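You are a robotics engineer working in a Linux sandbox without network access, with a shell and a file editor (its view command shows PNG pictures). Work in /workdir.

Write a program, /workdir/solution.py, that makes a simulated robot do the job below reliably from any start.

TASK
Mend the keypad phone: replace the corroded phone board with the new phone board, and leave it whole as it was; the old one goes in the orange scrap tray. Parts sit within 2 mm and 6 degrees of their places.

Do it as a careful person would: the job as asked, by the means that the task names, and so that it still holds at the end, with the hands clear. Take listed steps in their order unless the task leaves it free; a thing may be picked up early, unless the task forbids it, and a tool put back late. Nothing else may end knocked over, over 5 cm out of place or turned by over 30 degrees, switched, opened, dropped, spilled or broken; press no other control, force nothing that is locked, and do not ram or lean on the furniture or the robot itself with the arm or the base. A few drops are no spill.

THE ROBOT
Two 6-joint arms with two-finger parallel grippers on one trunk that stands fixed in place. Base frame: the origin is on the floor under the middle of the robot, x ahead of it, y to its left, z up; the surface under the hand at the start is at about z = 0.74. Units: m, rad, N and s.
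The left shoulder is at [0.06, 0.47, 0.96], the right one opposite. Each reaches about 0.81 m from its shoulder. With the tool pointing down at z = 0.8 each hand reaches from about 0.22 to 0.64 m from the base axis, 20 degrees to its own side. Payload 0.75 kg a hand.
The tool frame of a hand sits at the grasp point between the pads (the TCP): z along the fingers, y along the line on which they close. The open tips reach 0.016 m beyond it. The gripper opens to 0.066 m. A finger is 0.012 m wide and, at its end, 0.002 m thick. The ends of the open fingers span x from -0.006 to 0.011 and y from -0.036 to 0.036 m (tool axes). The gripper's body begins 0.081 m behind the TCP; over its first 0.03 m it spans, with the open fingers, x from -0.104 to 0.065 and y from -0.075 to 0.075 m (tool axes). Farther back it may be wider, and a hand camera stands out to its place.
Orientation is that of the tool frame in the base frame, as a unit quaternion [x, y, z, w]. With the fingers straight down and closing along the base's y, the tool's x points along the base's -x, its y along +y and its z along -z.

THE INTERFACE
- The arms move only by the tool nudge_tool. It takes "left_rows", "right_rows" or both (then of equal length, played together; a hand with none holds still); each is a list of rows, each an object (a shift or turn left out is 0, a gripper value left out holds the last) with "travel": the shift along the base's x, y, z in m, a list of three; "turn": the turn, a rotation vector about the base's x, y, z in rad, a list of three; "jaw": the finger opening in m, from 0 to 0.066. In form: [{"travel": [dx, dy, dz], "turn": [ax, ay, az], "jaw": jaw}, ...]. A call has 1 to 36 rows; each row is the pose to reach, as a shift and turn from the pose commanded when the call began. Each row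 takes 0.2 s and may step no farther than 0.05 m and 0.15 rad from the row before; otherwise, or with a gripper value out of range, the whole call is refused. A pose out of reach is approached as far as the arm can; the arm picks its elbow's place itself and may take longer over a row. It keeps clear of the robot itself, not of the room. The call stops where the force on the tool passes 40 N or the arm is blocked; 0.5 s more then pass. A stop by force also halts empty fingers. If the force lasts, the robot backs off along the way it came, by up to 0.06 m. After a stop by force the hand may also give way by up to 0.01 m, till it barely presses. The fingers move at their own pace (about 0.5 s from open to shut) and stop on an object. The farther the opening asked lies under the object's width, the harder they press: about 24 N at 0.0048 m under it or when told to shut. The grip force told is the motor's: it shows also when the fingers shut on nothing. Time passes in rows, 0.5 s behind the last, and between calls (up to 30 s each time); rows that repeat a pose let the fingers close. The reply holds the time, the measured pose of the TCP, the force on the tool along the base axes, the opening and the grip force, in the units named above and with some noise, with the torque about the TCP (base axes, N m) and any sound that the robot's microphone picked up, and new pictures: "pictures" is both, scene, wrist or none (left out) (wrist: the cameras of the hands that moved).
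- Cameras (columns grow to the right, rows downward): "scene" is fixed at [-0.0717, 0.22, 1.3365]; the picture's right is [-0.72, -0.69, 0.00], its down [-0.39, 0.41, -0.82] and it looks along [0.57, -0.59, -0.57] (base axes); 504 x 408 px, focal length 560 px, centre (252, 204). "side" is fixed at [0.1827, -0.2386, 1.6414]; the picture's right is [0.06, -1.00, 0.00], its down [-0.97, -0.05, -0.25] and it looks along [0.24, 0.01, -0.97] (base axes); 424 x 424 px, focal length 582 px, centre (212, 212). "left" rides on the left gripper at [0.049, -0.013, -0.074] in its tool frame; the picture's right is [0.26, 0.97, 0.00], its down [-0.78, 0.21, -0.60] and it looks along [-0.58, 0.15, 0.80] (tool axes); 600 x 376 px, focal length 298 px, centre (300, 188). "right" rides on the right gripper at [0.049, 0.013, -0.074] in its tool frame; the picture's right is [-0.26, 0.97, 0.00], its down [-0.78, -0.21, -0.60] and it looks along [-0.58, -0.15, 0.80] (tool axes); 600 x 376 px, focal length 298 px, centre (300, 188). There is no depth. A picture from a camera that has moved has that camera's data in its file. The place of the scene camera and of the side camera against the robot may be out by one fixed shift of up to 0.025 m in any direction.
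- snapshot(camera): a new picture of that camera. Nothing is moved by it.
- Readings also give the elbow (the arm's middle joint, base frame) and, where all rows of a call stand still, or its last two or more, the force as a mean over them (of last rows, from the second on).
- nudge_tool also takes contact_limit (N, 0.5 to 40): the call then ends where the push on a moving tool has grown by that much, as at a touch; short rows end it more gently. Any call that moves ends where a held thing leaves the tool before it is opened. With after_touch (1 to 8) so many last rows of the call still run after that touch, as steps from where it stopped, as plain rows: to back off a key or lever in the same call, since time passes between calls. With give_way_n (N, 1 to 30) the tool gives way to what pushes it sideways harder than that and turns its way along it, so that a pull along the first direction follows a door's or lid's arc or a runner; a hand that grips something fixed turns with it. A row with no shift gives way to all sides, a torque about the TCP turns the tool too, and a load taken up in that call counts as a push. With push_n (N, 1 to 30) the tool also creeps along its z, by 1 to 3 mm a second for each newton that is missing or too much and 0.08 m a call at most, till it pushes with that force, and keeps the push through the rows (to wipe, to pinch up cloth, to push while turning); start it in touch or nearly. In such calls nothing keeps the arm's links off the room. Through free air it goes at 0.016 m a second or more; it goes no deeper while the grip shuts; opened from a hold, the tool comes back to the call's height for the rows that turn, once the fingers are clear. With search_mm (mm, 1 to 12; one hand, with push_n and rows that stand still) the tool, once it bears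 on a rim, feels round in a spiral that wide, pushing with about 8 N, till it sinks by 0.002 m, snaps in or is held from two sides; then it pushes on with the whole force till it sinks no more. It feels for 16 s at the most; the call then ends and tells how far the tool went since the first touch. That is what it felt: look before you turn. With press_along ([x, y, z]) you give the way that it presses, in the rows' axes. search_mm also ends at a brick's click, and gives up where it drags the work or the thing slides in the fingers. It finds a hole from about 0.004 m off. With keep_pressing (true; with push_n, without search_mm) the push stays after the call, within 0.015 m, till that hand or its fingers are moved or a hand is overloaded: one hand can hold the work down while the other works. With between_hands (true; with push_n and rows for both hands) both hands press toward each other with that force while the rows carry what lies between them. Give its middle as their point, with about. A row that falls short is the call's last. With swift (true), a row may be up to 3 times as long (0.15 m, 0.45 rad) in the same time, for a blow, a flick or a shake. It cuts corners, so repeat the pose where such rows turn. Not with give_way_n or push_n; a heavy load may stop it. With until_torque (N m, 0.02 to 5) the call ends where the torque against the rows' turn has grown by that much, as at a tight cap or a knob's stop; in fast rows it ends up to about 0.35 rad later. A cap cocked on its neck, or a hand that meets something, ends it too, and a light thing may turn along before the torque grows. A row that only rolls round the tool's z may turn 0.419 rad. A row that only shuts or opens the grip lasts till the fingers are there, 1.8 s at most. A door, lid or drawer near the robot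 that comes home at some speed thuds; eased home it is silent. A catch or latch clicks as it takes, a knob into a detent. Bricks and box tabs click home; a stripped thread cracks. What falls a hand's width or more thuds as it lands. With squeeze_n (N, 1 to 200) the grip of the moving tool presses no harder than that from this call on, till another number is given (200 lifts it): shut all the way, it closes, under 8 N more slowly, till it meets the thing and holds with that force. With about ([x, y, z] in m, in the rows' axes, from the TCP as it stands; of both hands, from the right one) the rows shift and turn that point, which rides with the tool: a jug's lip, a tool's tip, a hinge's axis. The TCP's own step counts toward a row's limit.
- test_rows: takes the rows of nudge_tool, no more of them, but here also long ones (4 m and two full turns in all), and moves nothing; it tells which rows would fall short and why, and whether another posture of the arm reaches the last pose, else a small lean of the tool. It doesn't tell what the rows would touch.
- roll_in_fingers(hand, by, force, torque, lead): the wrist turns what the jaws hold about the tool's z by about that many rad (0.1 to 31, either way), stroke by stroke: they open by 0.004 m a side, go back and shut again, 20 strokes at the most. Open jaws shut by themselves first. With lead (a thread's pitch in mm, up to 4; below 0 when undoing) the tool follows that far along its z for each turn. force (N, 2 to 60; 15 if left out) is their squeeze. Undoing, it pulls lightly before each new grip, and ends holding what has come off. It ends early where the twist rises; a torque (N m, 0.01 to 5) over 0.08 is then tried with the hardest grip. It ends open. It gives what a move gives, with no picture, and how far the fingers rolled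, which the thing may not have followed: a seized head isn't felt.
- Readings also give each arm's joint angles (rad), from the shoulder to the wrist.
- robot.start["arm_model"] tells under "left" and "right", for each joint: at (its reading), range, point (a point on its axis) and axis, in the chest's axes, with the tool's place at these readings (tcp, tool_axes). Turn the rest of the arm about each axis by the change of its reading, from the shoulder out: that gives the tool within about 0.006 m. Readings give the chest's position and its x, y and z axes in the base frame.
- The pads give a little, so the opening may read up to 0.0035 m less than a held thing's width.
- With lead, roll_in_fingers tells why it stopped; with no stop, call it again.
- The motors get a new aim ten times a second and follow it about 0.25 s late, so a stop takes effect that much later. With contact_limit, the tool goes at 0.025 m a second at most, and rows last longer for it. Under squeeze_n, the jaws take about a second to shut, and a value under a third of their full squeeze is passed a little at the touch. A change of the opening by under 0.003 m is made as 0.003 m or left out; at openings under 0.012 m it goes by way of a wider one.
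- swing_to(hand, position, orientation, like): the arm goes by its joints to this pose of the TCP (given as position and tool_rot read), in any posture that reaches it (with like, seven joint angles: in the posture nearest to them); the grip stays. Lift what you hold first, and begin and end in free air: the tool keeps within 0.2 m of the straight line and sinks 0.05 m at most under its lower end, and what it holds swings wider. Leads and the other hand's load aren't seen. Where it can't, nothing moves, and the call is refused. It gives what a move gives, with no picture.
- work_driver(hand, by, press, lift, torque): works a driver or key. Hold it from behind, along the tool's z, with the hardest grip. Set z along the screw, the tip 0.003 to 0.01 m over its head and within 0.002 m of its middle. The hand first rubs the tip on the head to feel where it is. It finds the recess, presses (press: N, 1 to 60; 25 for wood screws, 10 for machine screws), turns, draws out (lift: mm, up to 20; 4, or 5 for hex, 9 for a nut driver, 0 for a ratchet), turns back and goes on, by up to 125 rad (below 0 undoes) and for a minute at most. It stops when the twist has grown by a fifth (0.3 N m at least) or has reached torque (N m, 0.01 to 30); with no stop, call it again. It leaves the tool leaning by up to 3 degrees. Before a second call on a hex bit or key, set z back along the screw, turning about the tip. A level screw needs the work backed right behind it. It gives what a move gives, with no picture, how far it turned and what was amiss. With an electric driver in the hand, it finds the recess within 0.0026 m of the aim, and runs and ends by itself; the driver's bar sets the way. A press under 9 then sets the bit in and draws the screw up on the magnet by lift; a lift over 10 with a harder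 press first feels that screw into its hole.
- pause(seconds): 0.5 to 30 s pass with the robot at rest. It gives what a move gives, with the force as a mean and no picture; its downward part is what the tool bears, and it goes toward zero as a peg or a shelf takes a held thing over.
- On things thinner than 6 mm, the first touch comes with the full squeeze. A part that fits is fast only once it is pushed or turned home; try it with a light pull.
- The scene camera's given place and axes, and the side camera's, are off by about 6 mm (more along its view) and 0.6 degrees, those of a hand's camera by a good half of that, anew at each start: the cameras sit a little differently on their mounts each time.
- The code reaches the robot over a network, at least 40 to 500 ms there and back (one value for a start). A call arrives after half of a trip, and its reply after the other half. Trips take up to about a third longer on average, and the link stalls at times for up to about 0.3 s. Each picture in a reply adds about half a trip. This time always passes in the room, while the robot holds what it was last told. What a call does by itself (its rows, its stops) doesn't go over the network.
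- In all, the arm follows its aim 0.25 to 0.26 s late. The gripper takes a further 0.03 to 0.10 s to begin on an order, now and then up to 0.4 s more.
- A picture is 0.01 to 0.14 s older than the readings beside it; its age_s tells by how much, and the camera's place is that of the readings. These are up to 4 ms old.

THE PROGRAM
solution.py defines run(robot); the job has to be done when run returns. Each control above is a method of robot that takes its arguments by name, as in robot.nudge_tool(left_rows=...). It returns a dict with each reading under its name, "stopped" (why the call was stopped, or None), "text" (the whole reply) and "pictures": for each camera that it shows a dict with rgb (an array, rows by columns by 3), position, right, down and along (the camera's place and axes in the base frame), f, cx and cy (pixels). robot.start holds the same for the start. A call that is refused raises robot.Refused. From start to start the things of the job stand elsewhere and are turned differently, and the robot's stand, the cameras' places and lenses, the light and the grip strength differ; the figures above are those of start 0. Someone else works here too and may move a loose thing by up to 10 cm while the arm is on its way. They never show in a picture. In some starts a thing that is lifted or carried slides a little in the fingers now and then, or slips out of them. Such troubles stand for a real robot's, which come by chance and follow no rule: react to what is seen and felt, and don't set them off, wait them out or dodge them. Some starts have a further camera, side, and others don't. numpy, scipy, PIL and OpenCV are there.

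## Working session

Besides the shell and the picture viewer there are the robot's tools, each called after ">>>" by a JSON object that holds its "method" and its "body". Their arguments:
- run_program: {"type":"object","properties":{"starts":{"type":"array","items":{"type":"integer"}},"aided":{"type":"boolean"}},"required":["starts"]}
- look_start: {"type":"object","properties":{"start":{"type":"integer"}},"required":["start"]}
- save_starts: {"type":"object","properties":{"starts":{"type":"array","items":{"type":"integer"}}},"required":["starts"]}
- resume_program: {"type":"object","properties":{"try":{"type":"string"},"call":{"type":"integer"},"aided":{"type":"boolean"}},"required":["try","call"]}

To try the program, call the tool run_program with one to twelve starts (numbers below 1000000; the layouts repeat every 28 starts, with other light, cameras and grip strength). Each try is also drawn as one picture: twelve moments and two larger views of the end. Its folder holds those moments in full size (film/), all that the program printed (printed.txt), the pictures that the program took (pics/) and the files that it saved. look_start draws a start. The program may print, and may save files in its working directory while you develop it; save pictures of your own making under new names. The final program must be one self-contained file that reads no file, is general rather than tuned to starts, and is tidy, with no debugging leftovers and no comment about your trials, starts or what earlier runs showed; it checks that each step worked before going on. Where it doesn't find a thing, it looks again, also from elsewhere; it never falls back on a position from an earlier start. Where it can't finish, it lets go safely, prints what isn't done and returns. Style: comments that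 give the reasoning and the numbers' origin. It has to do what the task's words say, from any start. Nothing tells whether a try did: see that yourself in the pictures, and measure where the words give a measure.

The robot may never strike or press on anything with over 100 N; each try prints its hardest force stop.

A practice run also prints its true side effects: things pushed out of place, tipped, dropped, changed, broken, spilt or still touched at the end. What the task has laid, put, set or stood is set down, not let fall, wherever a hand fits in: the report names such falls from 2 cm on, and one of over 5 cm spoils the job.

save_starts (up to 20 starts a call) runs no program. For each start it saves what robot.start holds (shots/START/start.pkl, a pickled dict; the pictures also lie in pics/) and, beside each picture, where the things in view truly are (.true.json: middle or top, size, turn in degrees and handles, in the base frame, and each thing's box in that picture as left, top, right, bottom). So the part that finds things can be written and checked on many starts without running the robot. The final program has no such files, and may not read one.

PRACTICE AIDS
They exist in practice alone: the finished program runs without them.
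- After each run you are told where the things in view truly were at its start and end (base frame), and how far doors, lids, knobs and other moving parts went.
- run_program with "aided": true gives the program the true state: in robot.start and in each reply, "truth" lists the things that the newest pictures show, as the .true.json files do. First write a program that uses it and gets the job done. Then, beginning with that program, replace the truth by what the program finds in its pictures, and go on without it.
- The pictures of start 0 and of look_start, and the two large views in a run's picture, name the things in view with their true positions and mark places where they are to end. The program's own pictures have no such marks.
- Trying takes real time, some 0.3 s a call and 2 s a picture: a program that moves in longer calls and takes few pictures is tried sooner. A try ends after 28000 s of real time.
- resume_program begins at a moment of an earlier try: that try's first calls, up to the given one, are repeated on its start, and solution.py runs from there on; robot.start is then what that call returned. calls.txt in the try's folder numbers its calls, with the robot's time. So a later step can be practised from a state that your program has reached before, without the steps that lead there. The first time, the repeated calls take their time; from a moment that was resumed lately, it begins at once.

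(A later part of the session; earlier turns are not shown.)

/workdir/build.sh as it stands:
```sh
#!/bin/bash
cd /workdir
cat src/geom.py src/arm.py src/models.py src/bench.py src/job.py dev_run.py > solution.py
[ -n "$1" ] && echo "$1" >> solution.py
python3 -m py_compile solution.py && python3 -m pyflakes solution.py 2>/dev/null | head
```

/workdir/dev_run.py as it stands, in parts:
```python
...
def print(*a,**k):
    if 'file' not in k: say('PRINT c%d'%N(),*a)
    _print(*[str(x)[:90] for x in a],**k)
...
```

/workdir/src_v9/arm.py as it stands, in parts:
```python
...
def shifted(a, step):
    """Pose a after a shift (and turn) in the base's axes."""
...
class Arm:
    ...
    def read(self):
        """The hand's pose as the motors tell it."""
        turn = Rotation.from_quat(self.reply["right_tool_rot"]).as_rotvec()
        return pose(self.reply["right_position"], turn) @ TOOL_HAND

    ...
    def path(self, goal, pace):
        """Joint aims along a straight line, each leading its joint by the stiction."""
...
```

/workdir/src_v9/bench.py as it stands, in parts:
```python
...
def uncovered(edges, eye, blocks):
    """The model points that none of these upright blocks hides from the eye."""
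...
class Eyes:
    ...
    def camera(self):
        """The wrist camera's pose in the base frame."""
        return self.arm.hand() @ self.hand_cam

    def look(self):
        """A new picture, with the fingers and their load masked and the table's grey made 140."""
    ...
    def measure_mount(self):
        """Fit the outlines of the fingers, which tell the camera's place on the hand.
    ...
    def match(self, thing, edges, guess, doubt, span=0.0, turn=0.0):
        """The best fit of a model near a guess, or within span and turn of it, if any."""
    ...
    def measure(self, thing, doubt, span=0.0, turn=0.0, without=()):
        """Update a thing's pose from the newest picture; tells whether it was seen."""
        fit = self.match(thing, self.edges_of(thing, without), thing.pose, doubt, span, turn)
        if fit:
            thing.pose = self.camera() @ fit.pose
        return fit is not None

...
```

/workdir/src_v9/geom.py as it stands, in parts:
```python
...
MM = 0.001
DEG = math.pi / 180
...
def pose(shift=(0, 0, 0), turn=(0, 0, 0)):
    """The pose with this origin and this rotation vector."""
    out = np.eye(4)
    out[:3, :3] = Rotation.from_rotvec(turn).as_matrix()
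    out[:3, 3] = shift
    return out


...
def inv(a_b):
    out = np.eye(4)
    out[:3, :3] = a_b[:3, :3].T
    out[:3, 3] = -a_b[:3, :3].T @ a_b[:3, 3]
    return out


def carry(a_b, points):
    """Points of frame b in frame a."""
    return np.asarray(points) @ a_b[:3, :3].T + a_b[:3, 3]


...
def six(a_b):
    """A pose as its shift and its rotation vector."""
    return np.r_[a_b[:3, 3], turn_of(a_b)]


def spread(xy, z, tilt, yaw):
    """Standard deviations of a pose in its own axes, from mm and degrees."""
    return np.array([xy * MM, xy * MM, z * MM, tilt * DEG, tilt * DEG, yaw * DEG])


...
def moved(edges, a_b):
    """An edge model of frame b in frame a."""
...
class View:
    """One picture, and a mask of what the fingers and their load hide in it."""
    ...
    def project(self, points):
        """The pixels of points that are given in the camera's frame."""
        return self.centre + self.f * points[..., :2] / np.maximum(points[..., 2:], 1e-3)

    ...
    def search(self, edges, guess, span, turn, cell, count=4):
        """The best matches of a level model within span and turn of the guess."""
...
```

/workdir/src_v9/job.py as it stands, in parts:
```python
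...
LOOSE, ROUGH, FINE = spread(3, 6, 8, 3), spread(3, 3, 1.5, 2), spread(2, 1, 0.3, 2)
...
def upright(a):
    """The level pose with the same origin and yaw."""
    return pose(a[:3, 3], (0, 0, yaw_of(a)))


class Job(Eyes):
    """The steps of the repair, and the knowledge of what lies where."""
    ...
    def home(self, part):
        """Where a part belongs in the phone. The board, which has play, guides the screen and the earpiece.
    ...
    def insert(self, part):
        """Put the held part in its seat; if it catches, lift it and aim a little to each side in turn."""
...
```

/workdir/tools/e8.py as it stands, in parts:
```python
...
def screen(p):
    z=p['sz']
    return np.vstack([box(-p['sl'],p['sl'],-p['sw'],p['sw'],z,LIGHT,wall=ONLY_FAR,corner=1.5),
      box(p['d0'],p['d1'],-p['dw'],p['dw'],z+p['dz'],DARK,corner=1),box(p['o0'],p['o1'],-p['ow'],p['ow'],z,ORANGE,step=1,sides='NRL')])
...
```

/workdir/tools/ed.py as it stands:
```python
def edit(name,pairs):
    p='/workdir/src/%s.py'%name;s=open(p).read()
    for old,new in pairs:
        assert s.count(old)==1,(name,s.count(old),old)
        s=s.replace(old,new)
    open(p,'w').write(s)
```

View /workdir/view/b.png

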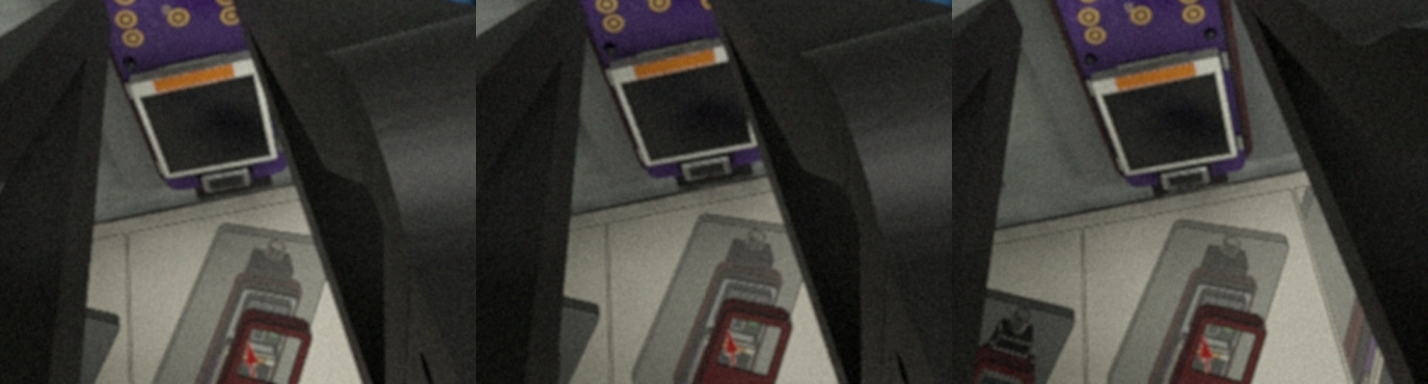

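View /workdir/view/a.png

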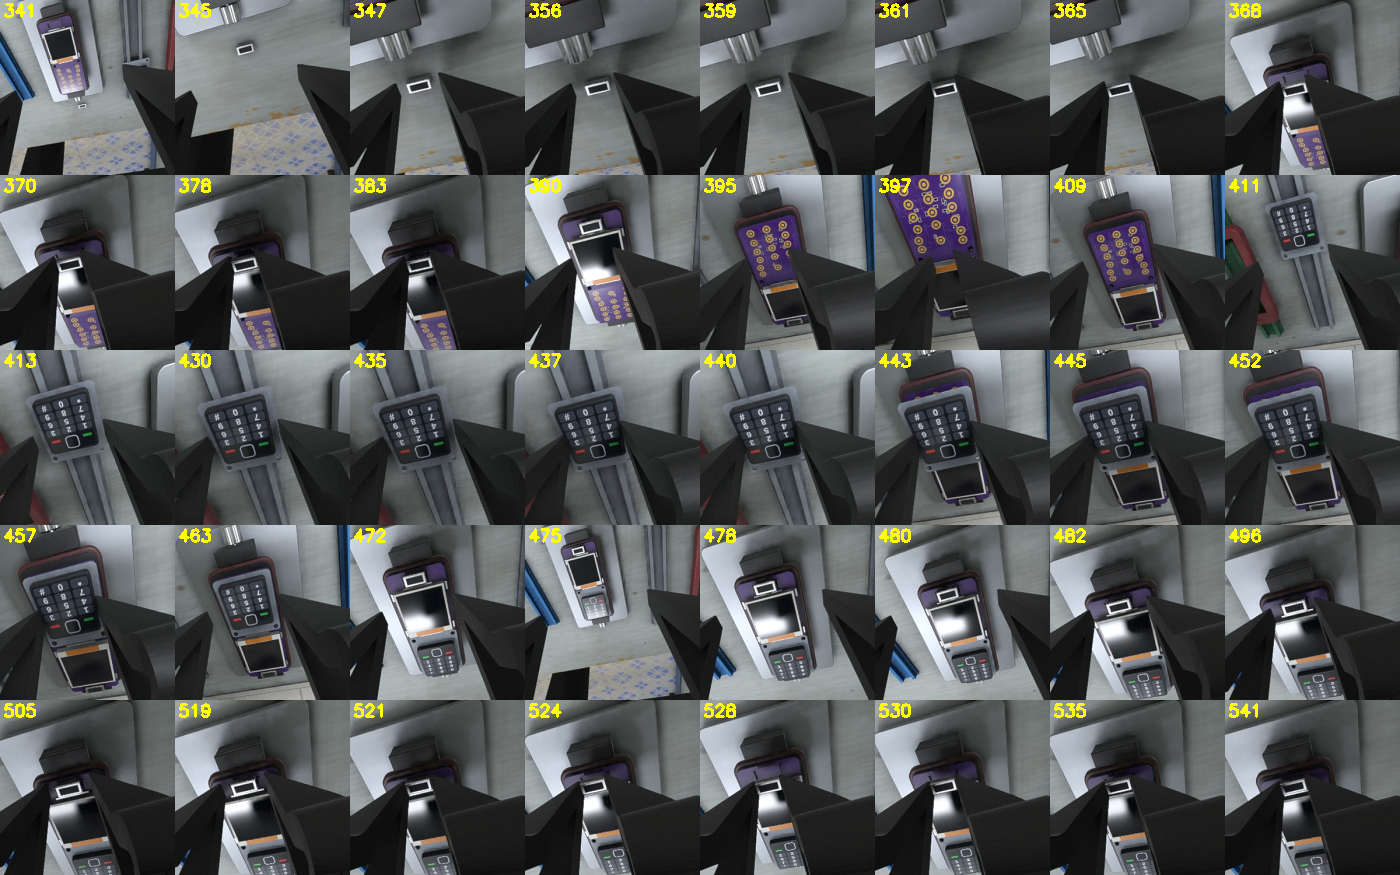

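```bash
cd /workdir && cat runs/068_start158/pics/437_right.json; echo; cat > tools/offl.py <<'E'
import sys,json,pickle,cv2,numpy as np
sys.path.insert(0,'/workdir')
src=''.join(open(f'/workdir/src/{n}.py').read() for n in('geom','arm','models','bench','job'))
exec(src,globals())
np.set_printoptions(suppress=True,linewidth=200,precision=2)
def s6(T):
    s=six(T) if np.ndim(T)==2 else T
    return '[%s|%s]'%(' '.join('%.1f'%v for v in s[:3]*1e3),' '.join('%.1f'%v for v in s[3:]/DEG))
class FA:
    def hand(s): return s.h
    def width(s): return s.w
    def correct(s,t): s.h=shifted(s.h,np.r_[0,0,0,t])
class FR:
    def snapshot(s,camera): return dict(pictures=dict(right=s.p))
def make():
    global Arm
    Arm=lambda r:FA()
    return Job(FR())
def load(J,run,n,w):
    d=json.load(open(f'/workdir/runs/{run}/pics/{n:03d}_right.json'))
    d['rgb']=cv2.imread(f'/workdir/runs/{run}/pics/{n:03d}_right.png')[...,::-1]
    if 'f' not in d: d['f']=d['focal_px'];d['cx'],d['cy']=d['centre_px']
    J.robot.p=d;T=np.eye(4);T[:3,3]=d['position'];T[:3,:3]=np.array([d['right'],d['down'],d['along']]).T
    u,_,v=np.linalg.svd(T[:3,:3]);T[:3,:3]=u@v
    J.arm.h=T@inv(J.hand_cam);J.arm.w=w*MM;J.look()
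E
cat > tools/t1.py <<'E'
exec(open('offl.py').read())
for run,px,cases in (('068_start158',.445,((432,25.5,math.pi,0),(437,25.5,0,0),(446,28.6,math.pi,0),(507,25.5,math.pi,0),(512,25.5,0,0),(527,44,0,0))),
                  ('068_start167',.495,((390,25.5,math.pi,0),(395,25.5,0,0),(409,44,0,0),(463,44,0,1),(472,44,math.pi,1),(547,25.5,math.pi,1),(552,25.5,0,1)))):
    J=make();load(J,run,4,66);J.hand_cam=inv(J.measure_mount().pose)
    for n,w,facing,kp in cases:
        load(J,run,n,w);ph=J.phone;parts=[J.new,J.screen,J.earpiece]+[J.keypad]*kp
        ph.load={p:p.seat for p in parts};ph.pose=pose((px,-.245,.74))
        ok=J.measure(ph,spread(3,6,3,3),30*MM,8*DEG);J.measure(ph,ROUGH);J.measure(ph,spread(1,1,1,1),without=ph.load)
        out=[run[-3:],n,ok]
        for part in parts:
            part.pose=ph.pose@J.home(part);eye=(inv(ph.pose)@J.camera())[:3,3]
            above=[carry(spot,o.corners) for o,spot in ph.load.items() if part is J.new and o is not part]
            edges=moved(uncovered(moved(part.edges,J.home(part)),eye,above),inv(J.home(part)))
            fit=J.match(part,edges,part.pose,spread(2,.3,.3,2) if above else spread(2,1,2,2),3*MM,3*DEG)
            if fit:
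                part.pose=J.camera()@fit.pose;ph.load[part]=inv(ph.pose)@part.pose
                out+=[part.name[:4],fit.hits,(inv(ph.pose@part.seat)@part.pose)[:3,3]*1e3]
            else: out+=[part.name[:4],'none']
        print(*out)
E
cd tools && python3 t1.py
```

```text
{"position": [0.3618, -0.2321, 0.9005], "right": [0.2469, 0.9687, -0.0254], "down": [0.7934, -0.187, 0.5792], "along": [0.5563, -0.1632, -0.8148], "f": 298.5, "cx": 300.0, "cy": 188.0, "age_s": 0.037}
158 432 True new  178 [-0.43 -0.53  0.08] scre 117 [-0.8  -0.86 -0.26] earp 48 [-0.51 -0.5   0.04]
158 437 True new  181 [-0.35 -0.7   0.11] scre 163 [-0.42 -1.04 -0.47] earp 47 [-1.56 -0.36  0.25]
158 446 True new  195 [-0.39 -0.53  0.02] scre 126 [-0.77 -0.88 -0.35] earp 48 [-0.49 -0.5  -0.03]
158 507 True new  179 [-0.46 -0.51  0.02] scre 111 [-0.76 -0.9  -0.22] earp 48 [-0.51 -0.59  0.  ]
158 512 True new  182 [ 0.5  -0.82 -0.04] scre 140 [ 0.27 -1.24 -0.77] earp 48 [-1.16 -0.78 -0.02]
158 527 True new  246 [0.93 0.25 0.22] scre 188 [ 0.41 -0.01  0.27] earp 48 [-0.18  0.25  0.13]
167 390 True new  169 [-0.44 -0.31 -0.05] scre 105 [ 0.2  -0.26 -0.42] earp 48 [ 0.12 -0.27  0.03]
167 395 True new  172 [ 0.08 -0.48 -0.19] scre 128 [ 0.03 -0.33 -0.2 ] earp 48 [-0.65 -0.28 -0.13]
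167 409 True new  249 [ 0.49  0.29 -0.07] scre 191 [0.39 0.44 0.09] earp 45 [0.11 0.46 0.08]
167 463 True new  50 [0.39 0.24 0.08] scre 191 [ 0.65  0.47 -0.12] earp 42 [-5.71 -3.42  0.12] keyp 286 [-0.37  0.03 -0.16]
167 472 True new  none scre 154 [ 0.57  0.42 -0.17] earp 48 [ 0.36  0.41 -0.  ] keyp 255 [-0.62  0.06  0.05]
167 547 True new  none scre 117 [-0.67  0.14 -0.08] earp 48 [ 0.02 -0.05  0.  ] keyp 194 [-0.73 -0.41  0.37]
167 552 True new  31 [ 0.13 -0.42 -0.  ] scre 125 [-0.4   0.07 -0.22] earp 48 [-0.43 -0.17 -0.02] keyp 226 [-0.37 -0.36 -0.12]
```

```bash
cd /workdir && cat > tools/t2.py <<'E'
exec(open('offl.py').read())
import glob
J=make();ear=J.earpiece;rows=[]
for f in sorted(glob.glob('/workdir/runs/06[1-7]_*/shots.pkl')):
    for k,s in enumerate(pickle.load(open(f,'rb'))):
        if 'inspect' not in s['tag'] and not s['tag'].startswith('look<visit<inspect'): continue
        fs=s['fits'];ie=[i for i,x in enumerate(fs) if len(x[0])==48]
        if not ie or len(fs)<4: continue
        i=ie[0];scr=fs[i-1][1]
        guess=scr@inv(J.screen.seat)@ear.seat
        eye=inv(guess)[:3,3]
        J.hand_cam=s['hand_cam'];J.arm.h=s['hand'];J.arm.w=s['w'];J.robot.p=s['pic'];J.gain=s['gain'];J.look()
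        g=J.camera()@guess;g=upright(g);r=[]
        for span in (0,3*MM):
            fit=J.match(ear,ear.edges,g,spread(2,1,2,2),span,3*DEG)
            r.append((fit.hits,*(inv(g)@J.camera()@fit.pose)[:2,3]*1e3) if fit else (0,0,0))
        rows.append((eye[0]<0,f.split('/')[-2],k,r))
for far in (True,False):
    R=[r for r in rows if r[0]==far];print('far' if far else 'near',len(R))
    for j in (0,1):
        a=np.array([r[3][j] for r in R]);print(' span',j*3,'none',(a[:,0]==0).sum(),'hits pct',np.percentile(a[:,0],(1,5,50)),'x',np.percentile(a[:,1],(0,1,5,50,95,99,100)),'y',np.percentile(a[:,2],(0,1,50,99,100)))
    for r in R:
        a=np.array(r[3])
        if abs(a[:,1:]).max()>1.6 or a[:,0].min()<42: print('  ',r[1],r[2],a.ravel())
E
cd tools && time python3 t2.py
```

```text
far 146
 span 0 none 0 hits pct [37.  43.5 48. ] x [-1.61 -1.28 -1.06 -0.41  0.34  1.53  2.15] y [-0.87 -0.79  0.01  0.88  1.05]
 span 3 none 0 hits pct [39.9  44.25 48.  ] x [-4.08 -1.75 -1.06 -0.41  0.3   1.53  2.15] y [-6.79 -4.88 -0.01  0.73  3.97]
   061_start101 82 [41.   -0.8  -0.22 41.   -0.8  -0.22]
   061_start111 122 [37.    0.68  1.05 44.   -2.27 -6.79]
   064_start133 89 [37.    0.4   0.74 39.    0.41 -4.26]
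   065_start141 85 [40.   -1.43  0.47 42.   -0.17 -5.39]
   065_start144 97 [38.    0.33 -0.04 38.    0.33 -0.04]
   067_start152 73 [48.    2.15 -0.51 48.    2.15 -0.51]
   067_start155 73 [48.    1.65 -0.33 48.    1.65 -0.33]
   067_start157 92 [37.   -1.61  0.99 41.   -4.08  3.97]
near 63
 span 0 none 1 hits pct [29.76 48.   48.  ] x [-0.8  -0.8  -0.68 -0.07  0.31  0.52  0.61] y [-0.84 -0.81  0.    0.6   0.64]
 span 3 none 0 hits pct [45.34 48.   48.  ] x [-8.44 -3.7  -0.75 -0.1   0.31  0.52  0.61] y [-4.63 -2.28 -0.03  0.6   0.64]
   061_start111 121 [ 0.    0.    0.   41.   -8.44 -4.63]
real	0m34.381s
user	0m28.299s
sys	0m3.340s
```

```bash
cd /workdir && cat > tools/t3.py <<'E'
exec(open('offl.py').read())
rows=[]
for run,ks in (('067_start152',(72,73,74,75)),('067_start155',(72,73,74,75)),('061_start111',(119,120,121,122))):
    S=pickle.load(open(f'/workdir/runs/{run}/shots.pkl','rb'));ims=[]
    for k in ks:
        s=S[k];v=View(s['pic']);e=[x for x in s['fits'] if len(x[0])==48]
        im=s['pic']['rgb'][...,::-1]
        c=v.project(carry(e[0][1],e[0][0][:,:3])).mean(0).astype(int) if e else np.array((330,270))
        x0,y0=c[0]-35,c[1]-25;cr=cv2.resize(np.ascontiguousarray(im[y0:y0+50,x0:x0+70]),None,fx=5,fy=5,interpolation=cv2.INTER_CUBIC)
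        cr=cv2.convertScaleAbs(cr,alpha=1.5)
        if e:
            for p in v.project(carry(e[0][1],e[0][0][::2,:3])): cv2.circle(cr,tuple(((p-(x0,y0))*5).astype(int)),1,(0,0,255),-1)
        cv2.putText(cr,'%s #%d %s'%(run[-3:],k,s['tag'][:22]),(3,14),0,.45,(0,255,255),1);ims.append(cr)
    rows.append(np.hstack(ims))
cv2.imwrite('/workdir/view/a.png',np.vstack(rows))
E
cd tools && python3 t3.py; grep -E "^  #7[0-5] .*earpiece|OFF.*earpiece" ../runs/067_start15[25]/out.txt | cut -c1-170
```

```text
../runs/067_start152/out.txt:  OFF c386 earpiece [0.3 0.8 9.0|-0.1 -0.1 0.4] b 1.3
../runs/067_start152/out.txt:  OFF c391 earpiece [0.2 0.6 4.2|0.3 -0.1 0.0] b 0.1
../runs/067_start152/out.txt:  #70 c395 check_hold<look<see_seat earpiece 46 1.00  d [-0.0 0.0 -0.0|0.0 -0.0 -0.1] hand [-0.8 -0.1 0.1|0.1 0.2 0.4] sd [ 0.0s
../runs/067_start152/out.txt:  OFF c395 earpiece [-1.3 0.2 0.8|0.2 0.4 0.1] b 3.9
../runs/067_start152/out.txt:  #71 c398 check_hold<look<see_seat earpiece 43 1.00  d [-0.1 0.2 0.0|0.0 -0.0 -0.0] hand [-0.7 -0.2 0.1|0.1 0.2 0.4] sd [ 0.0s
../runs/067_start152/out.txt:  OFF c398 earpiece [-0.8 0.6 -1.2|0.0 0.7 0.3] b 4.1
../runs/067_start152/out.txt:  #72 c404 inspect<fit earpiece 48 1.00  d [0.0 -0.0 -0.0|-0.0 0.0 0.2] hand [-10.0 -1.1 27.5|0.0 -0.1 -1.9] sd [ 0.1s
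../runs/067_start152/out.txt:  #73 c410 inspect<fit earpiece 48 1.00  d [1.5 0.1 0.0|0.0 -0.0 -0.2] hand [-92.6 -0.5 29.1|0.2 0.2 -0.7] sd [ 0.1s
../runs/067_start152/out.txt:  #75 c422 inspect<push_board<fit earpiece 47 0.98  d [-1.0 0.2 -0.0|-0.0 0.0 0.2] hand [-90.8 -0.6 27.4|-0.5 0.1 -0.7] sd [ 0.1s
../runs/067_start155/out.txt:  OFF c375 earpiece [-0.9 1.4 6.6|-0.1 -0.0 -0.0] b -0.6
../runs/067_start155/out.txt:  #70 c381 check_hold<look<see_seat earpiece 45 1.00  d [-0.0 -0.0 0.0|0.0 -0.0 -0.0] hand [0.5 0.0 0.6|-0.1 0.1 -0.1] sd [ 0.0s
../runs/067_start155/out.txt:  OFF c381 earpiece [0.4 0.1 4.1|-0.3 0.1 0.1] b -1.9
../runs/067_start155/out.txt:  #71 c385 check_hold<look<see_seat earpiece 45 1.00  d [-0.2 0.1 0.0|0.0 -0.0 0.1] hand [0.7 -0.1 0.6|-0.1 0.1 -0.2] sd [ 0.0s
../runs/067_start155/out.txt:  OFF c385 earpiece [-0.2 0.3 -0.9|-0.4 0.5 0.4] b 4.6
../runs/067_start155/out.txt:  #72 c391 inspect<fit earpiece 48 1.00  d [0.7 -0.1 0.0|0.0 -0.0 1.4] hand [-12.9 0.3 24.9|-0.1 0.3 -1.9] sd [ 0.1s
../runs/067_start155/out.txt:  #73 c398 inspect<fit earpiece 48 1.00  d [0.9 0.1 0.0|-0.0 -0.0 0.8] hand [-89.7 1.9 28.2|0.3 0.1 -0.7] sd [ 0.1s
../runs/067_start155/out.txt:  #75 c411 inspect<push_board<fit earpiece 48 1.00  d [0.6 -0.1 0.0|-0.0 -0.0 0.3] hand [-92.9 0.2 28.4|-0.5 0.0 -0.1] sd [ 0.1s
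```

View /workdir/view/a.png

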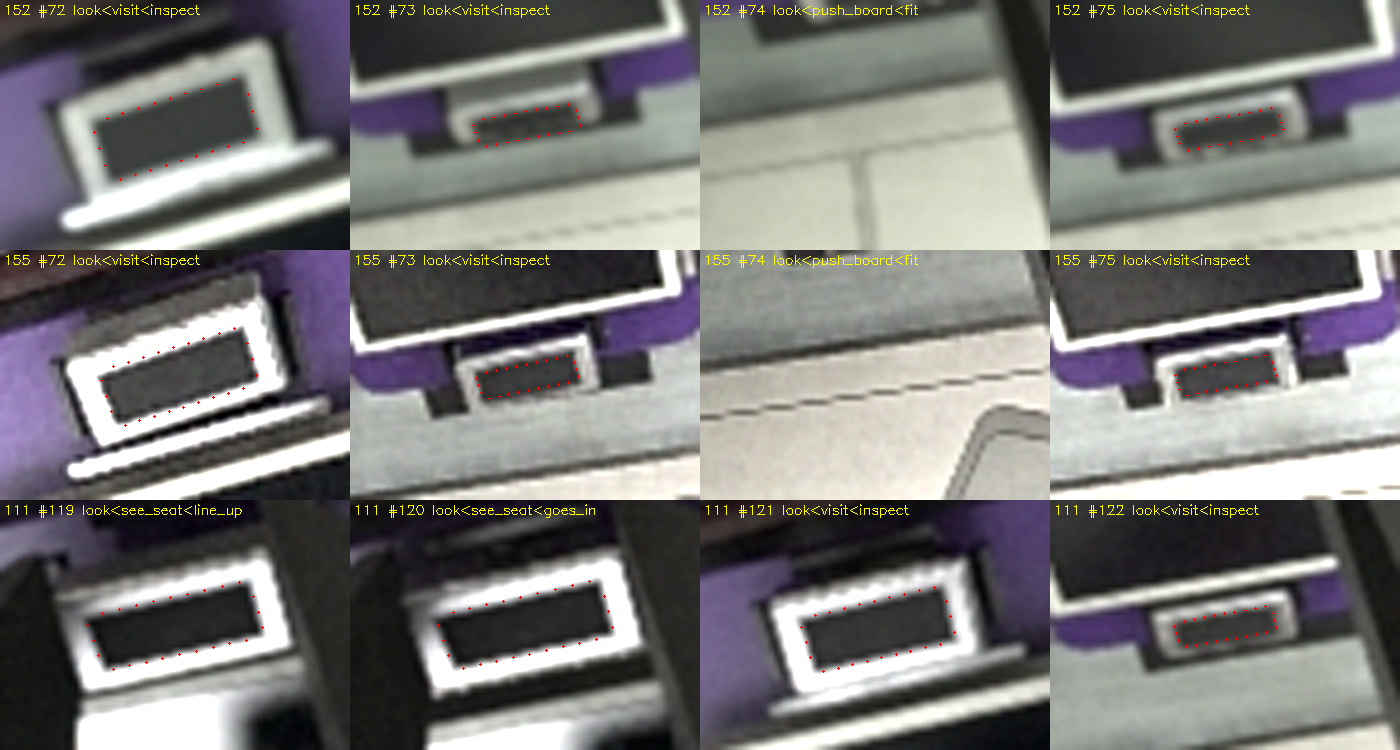

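```bash
cd /workdir/tools && python3 - <<'E'
from ed import edit
edit('job',[("""            fit = self.match(part, edges, part.pose, doubt, 3 * MM, 3 * DEG)
            if fit:
                part.pose = self.camera() @ fit.pose
""","""            # From the far end, the dark gaps beside the earpiece look like its grille, so there is no search.
            span = 0 if part.small and facing != part.facing else 3 * MM
            fit = self.match(part, edges, part.pose, doubt, span, 3 * DEG)
            if fit:
                part.pose = self.camera() @ fit.pose
""")])
E
cd /workdir && ./build.sh
```

```text
(no output)
```

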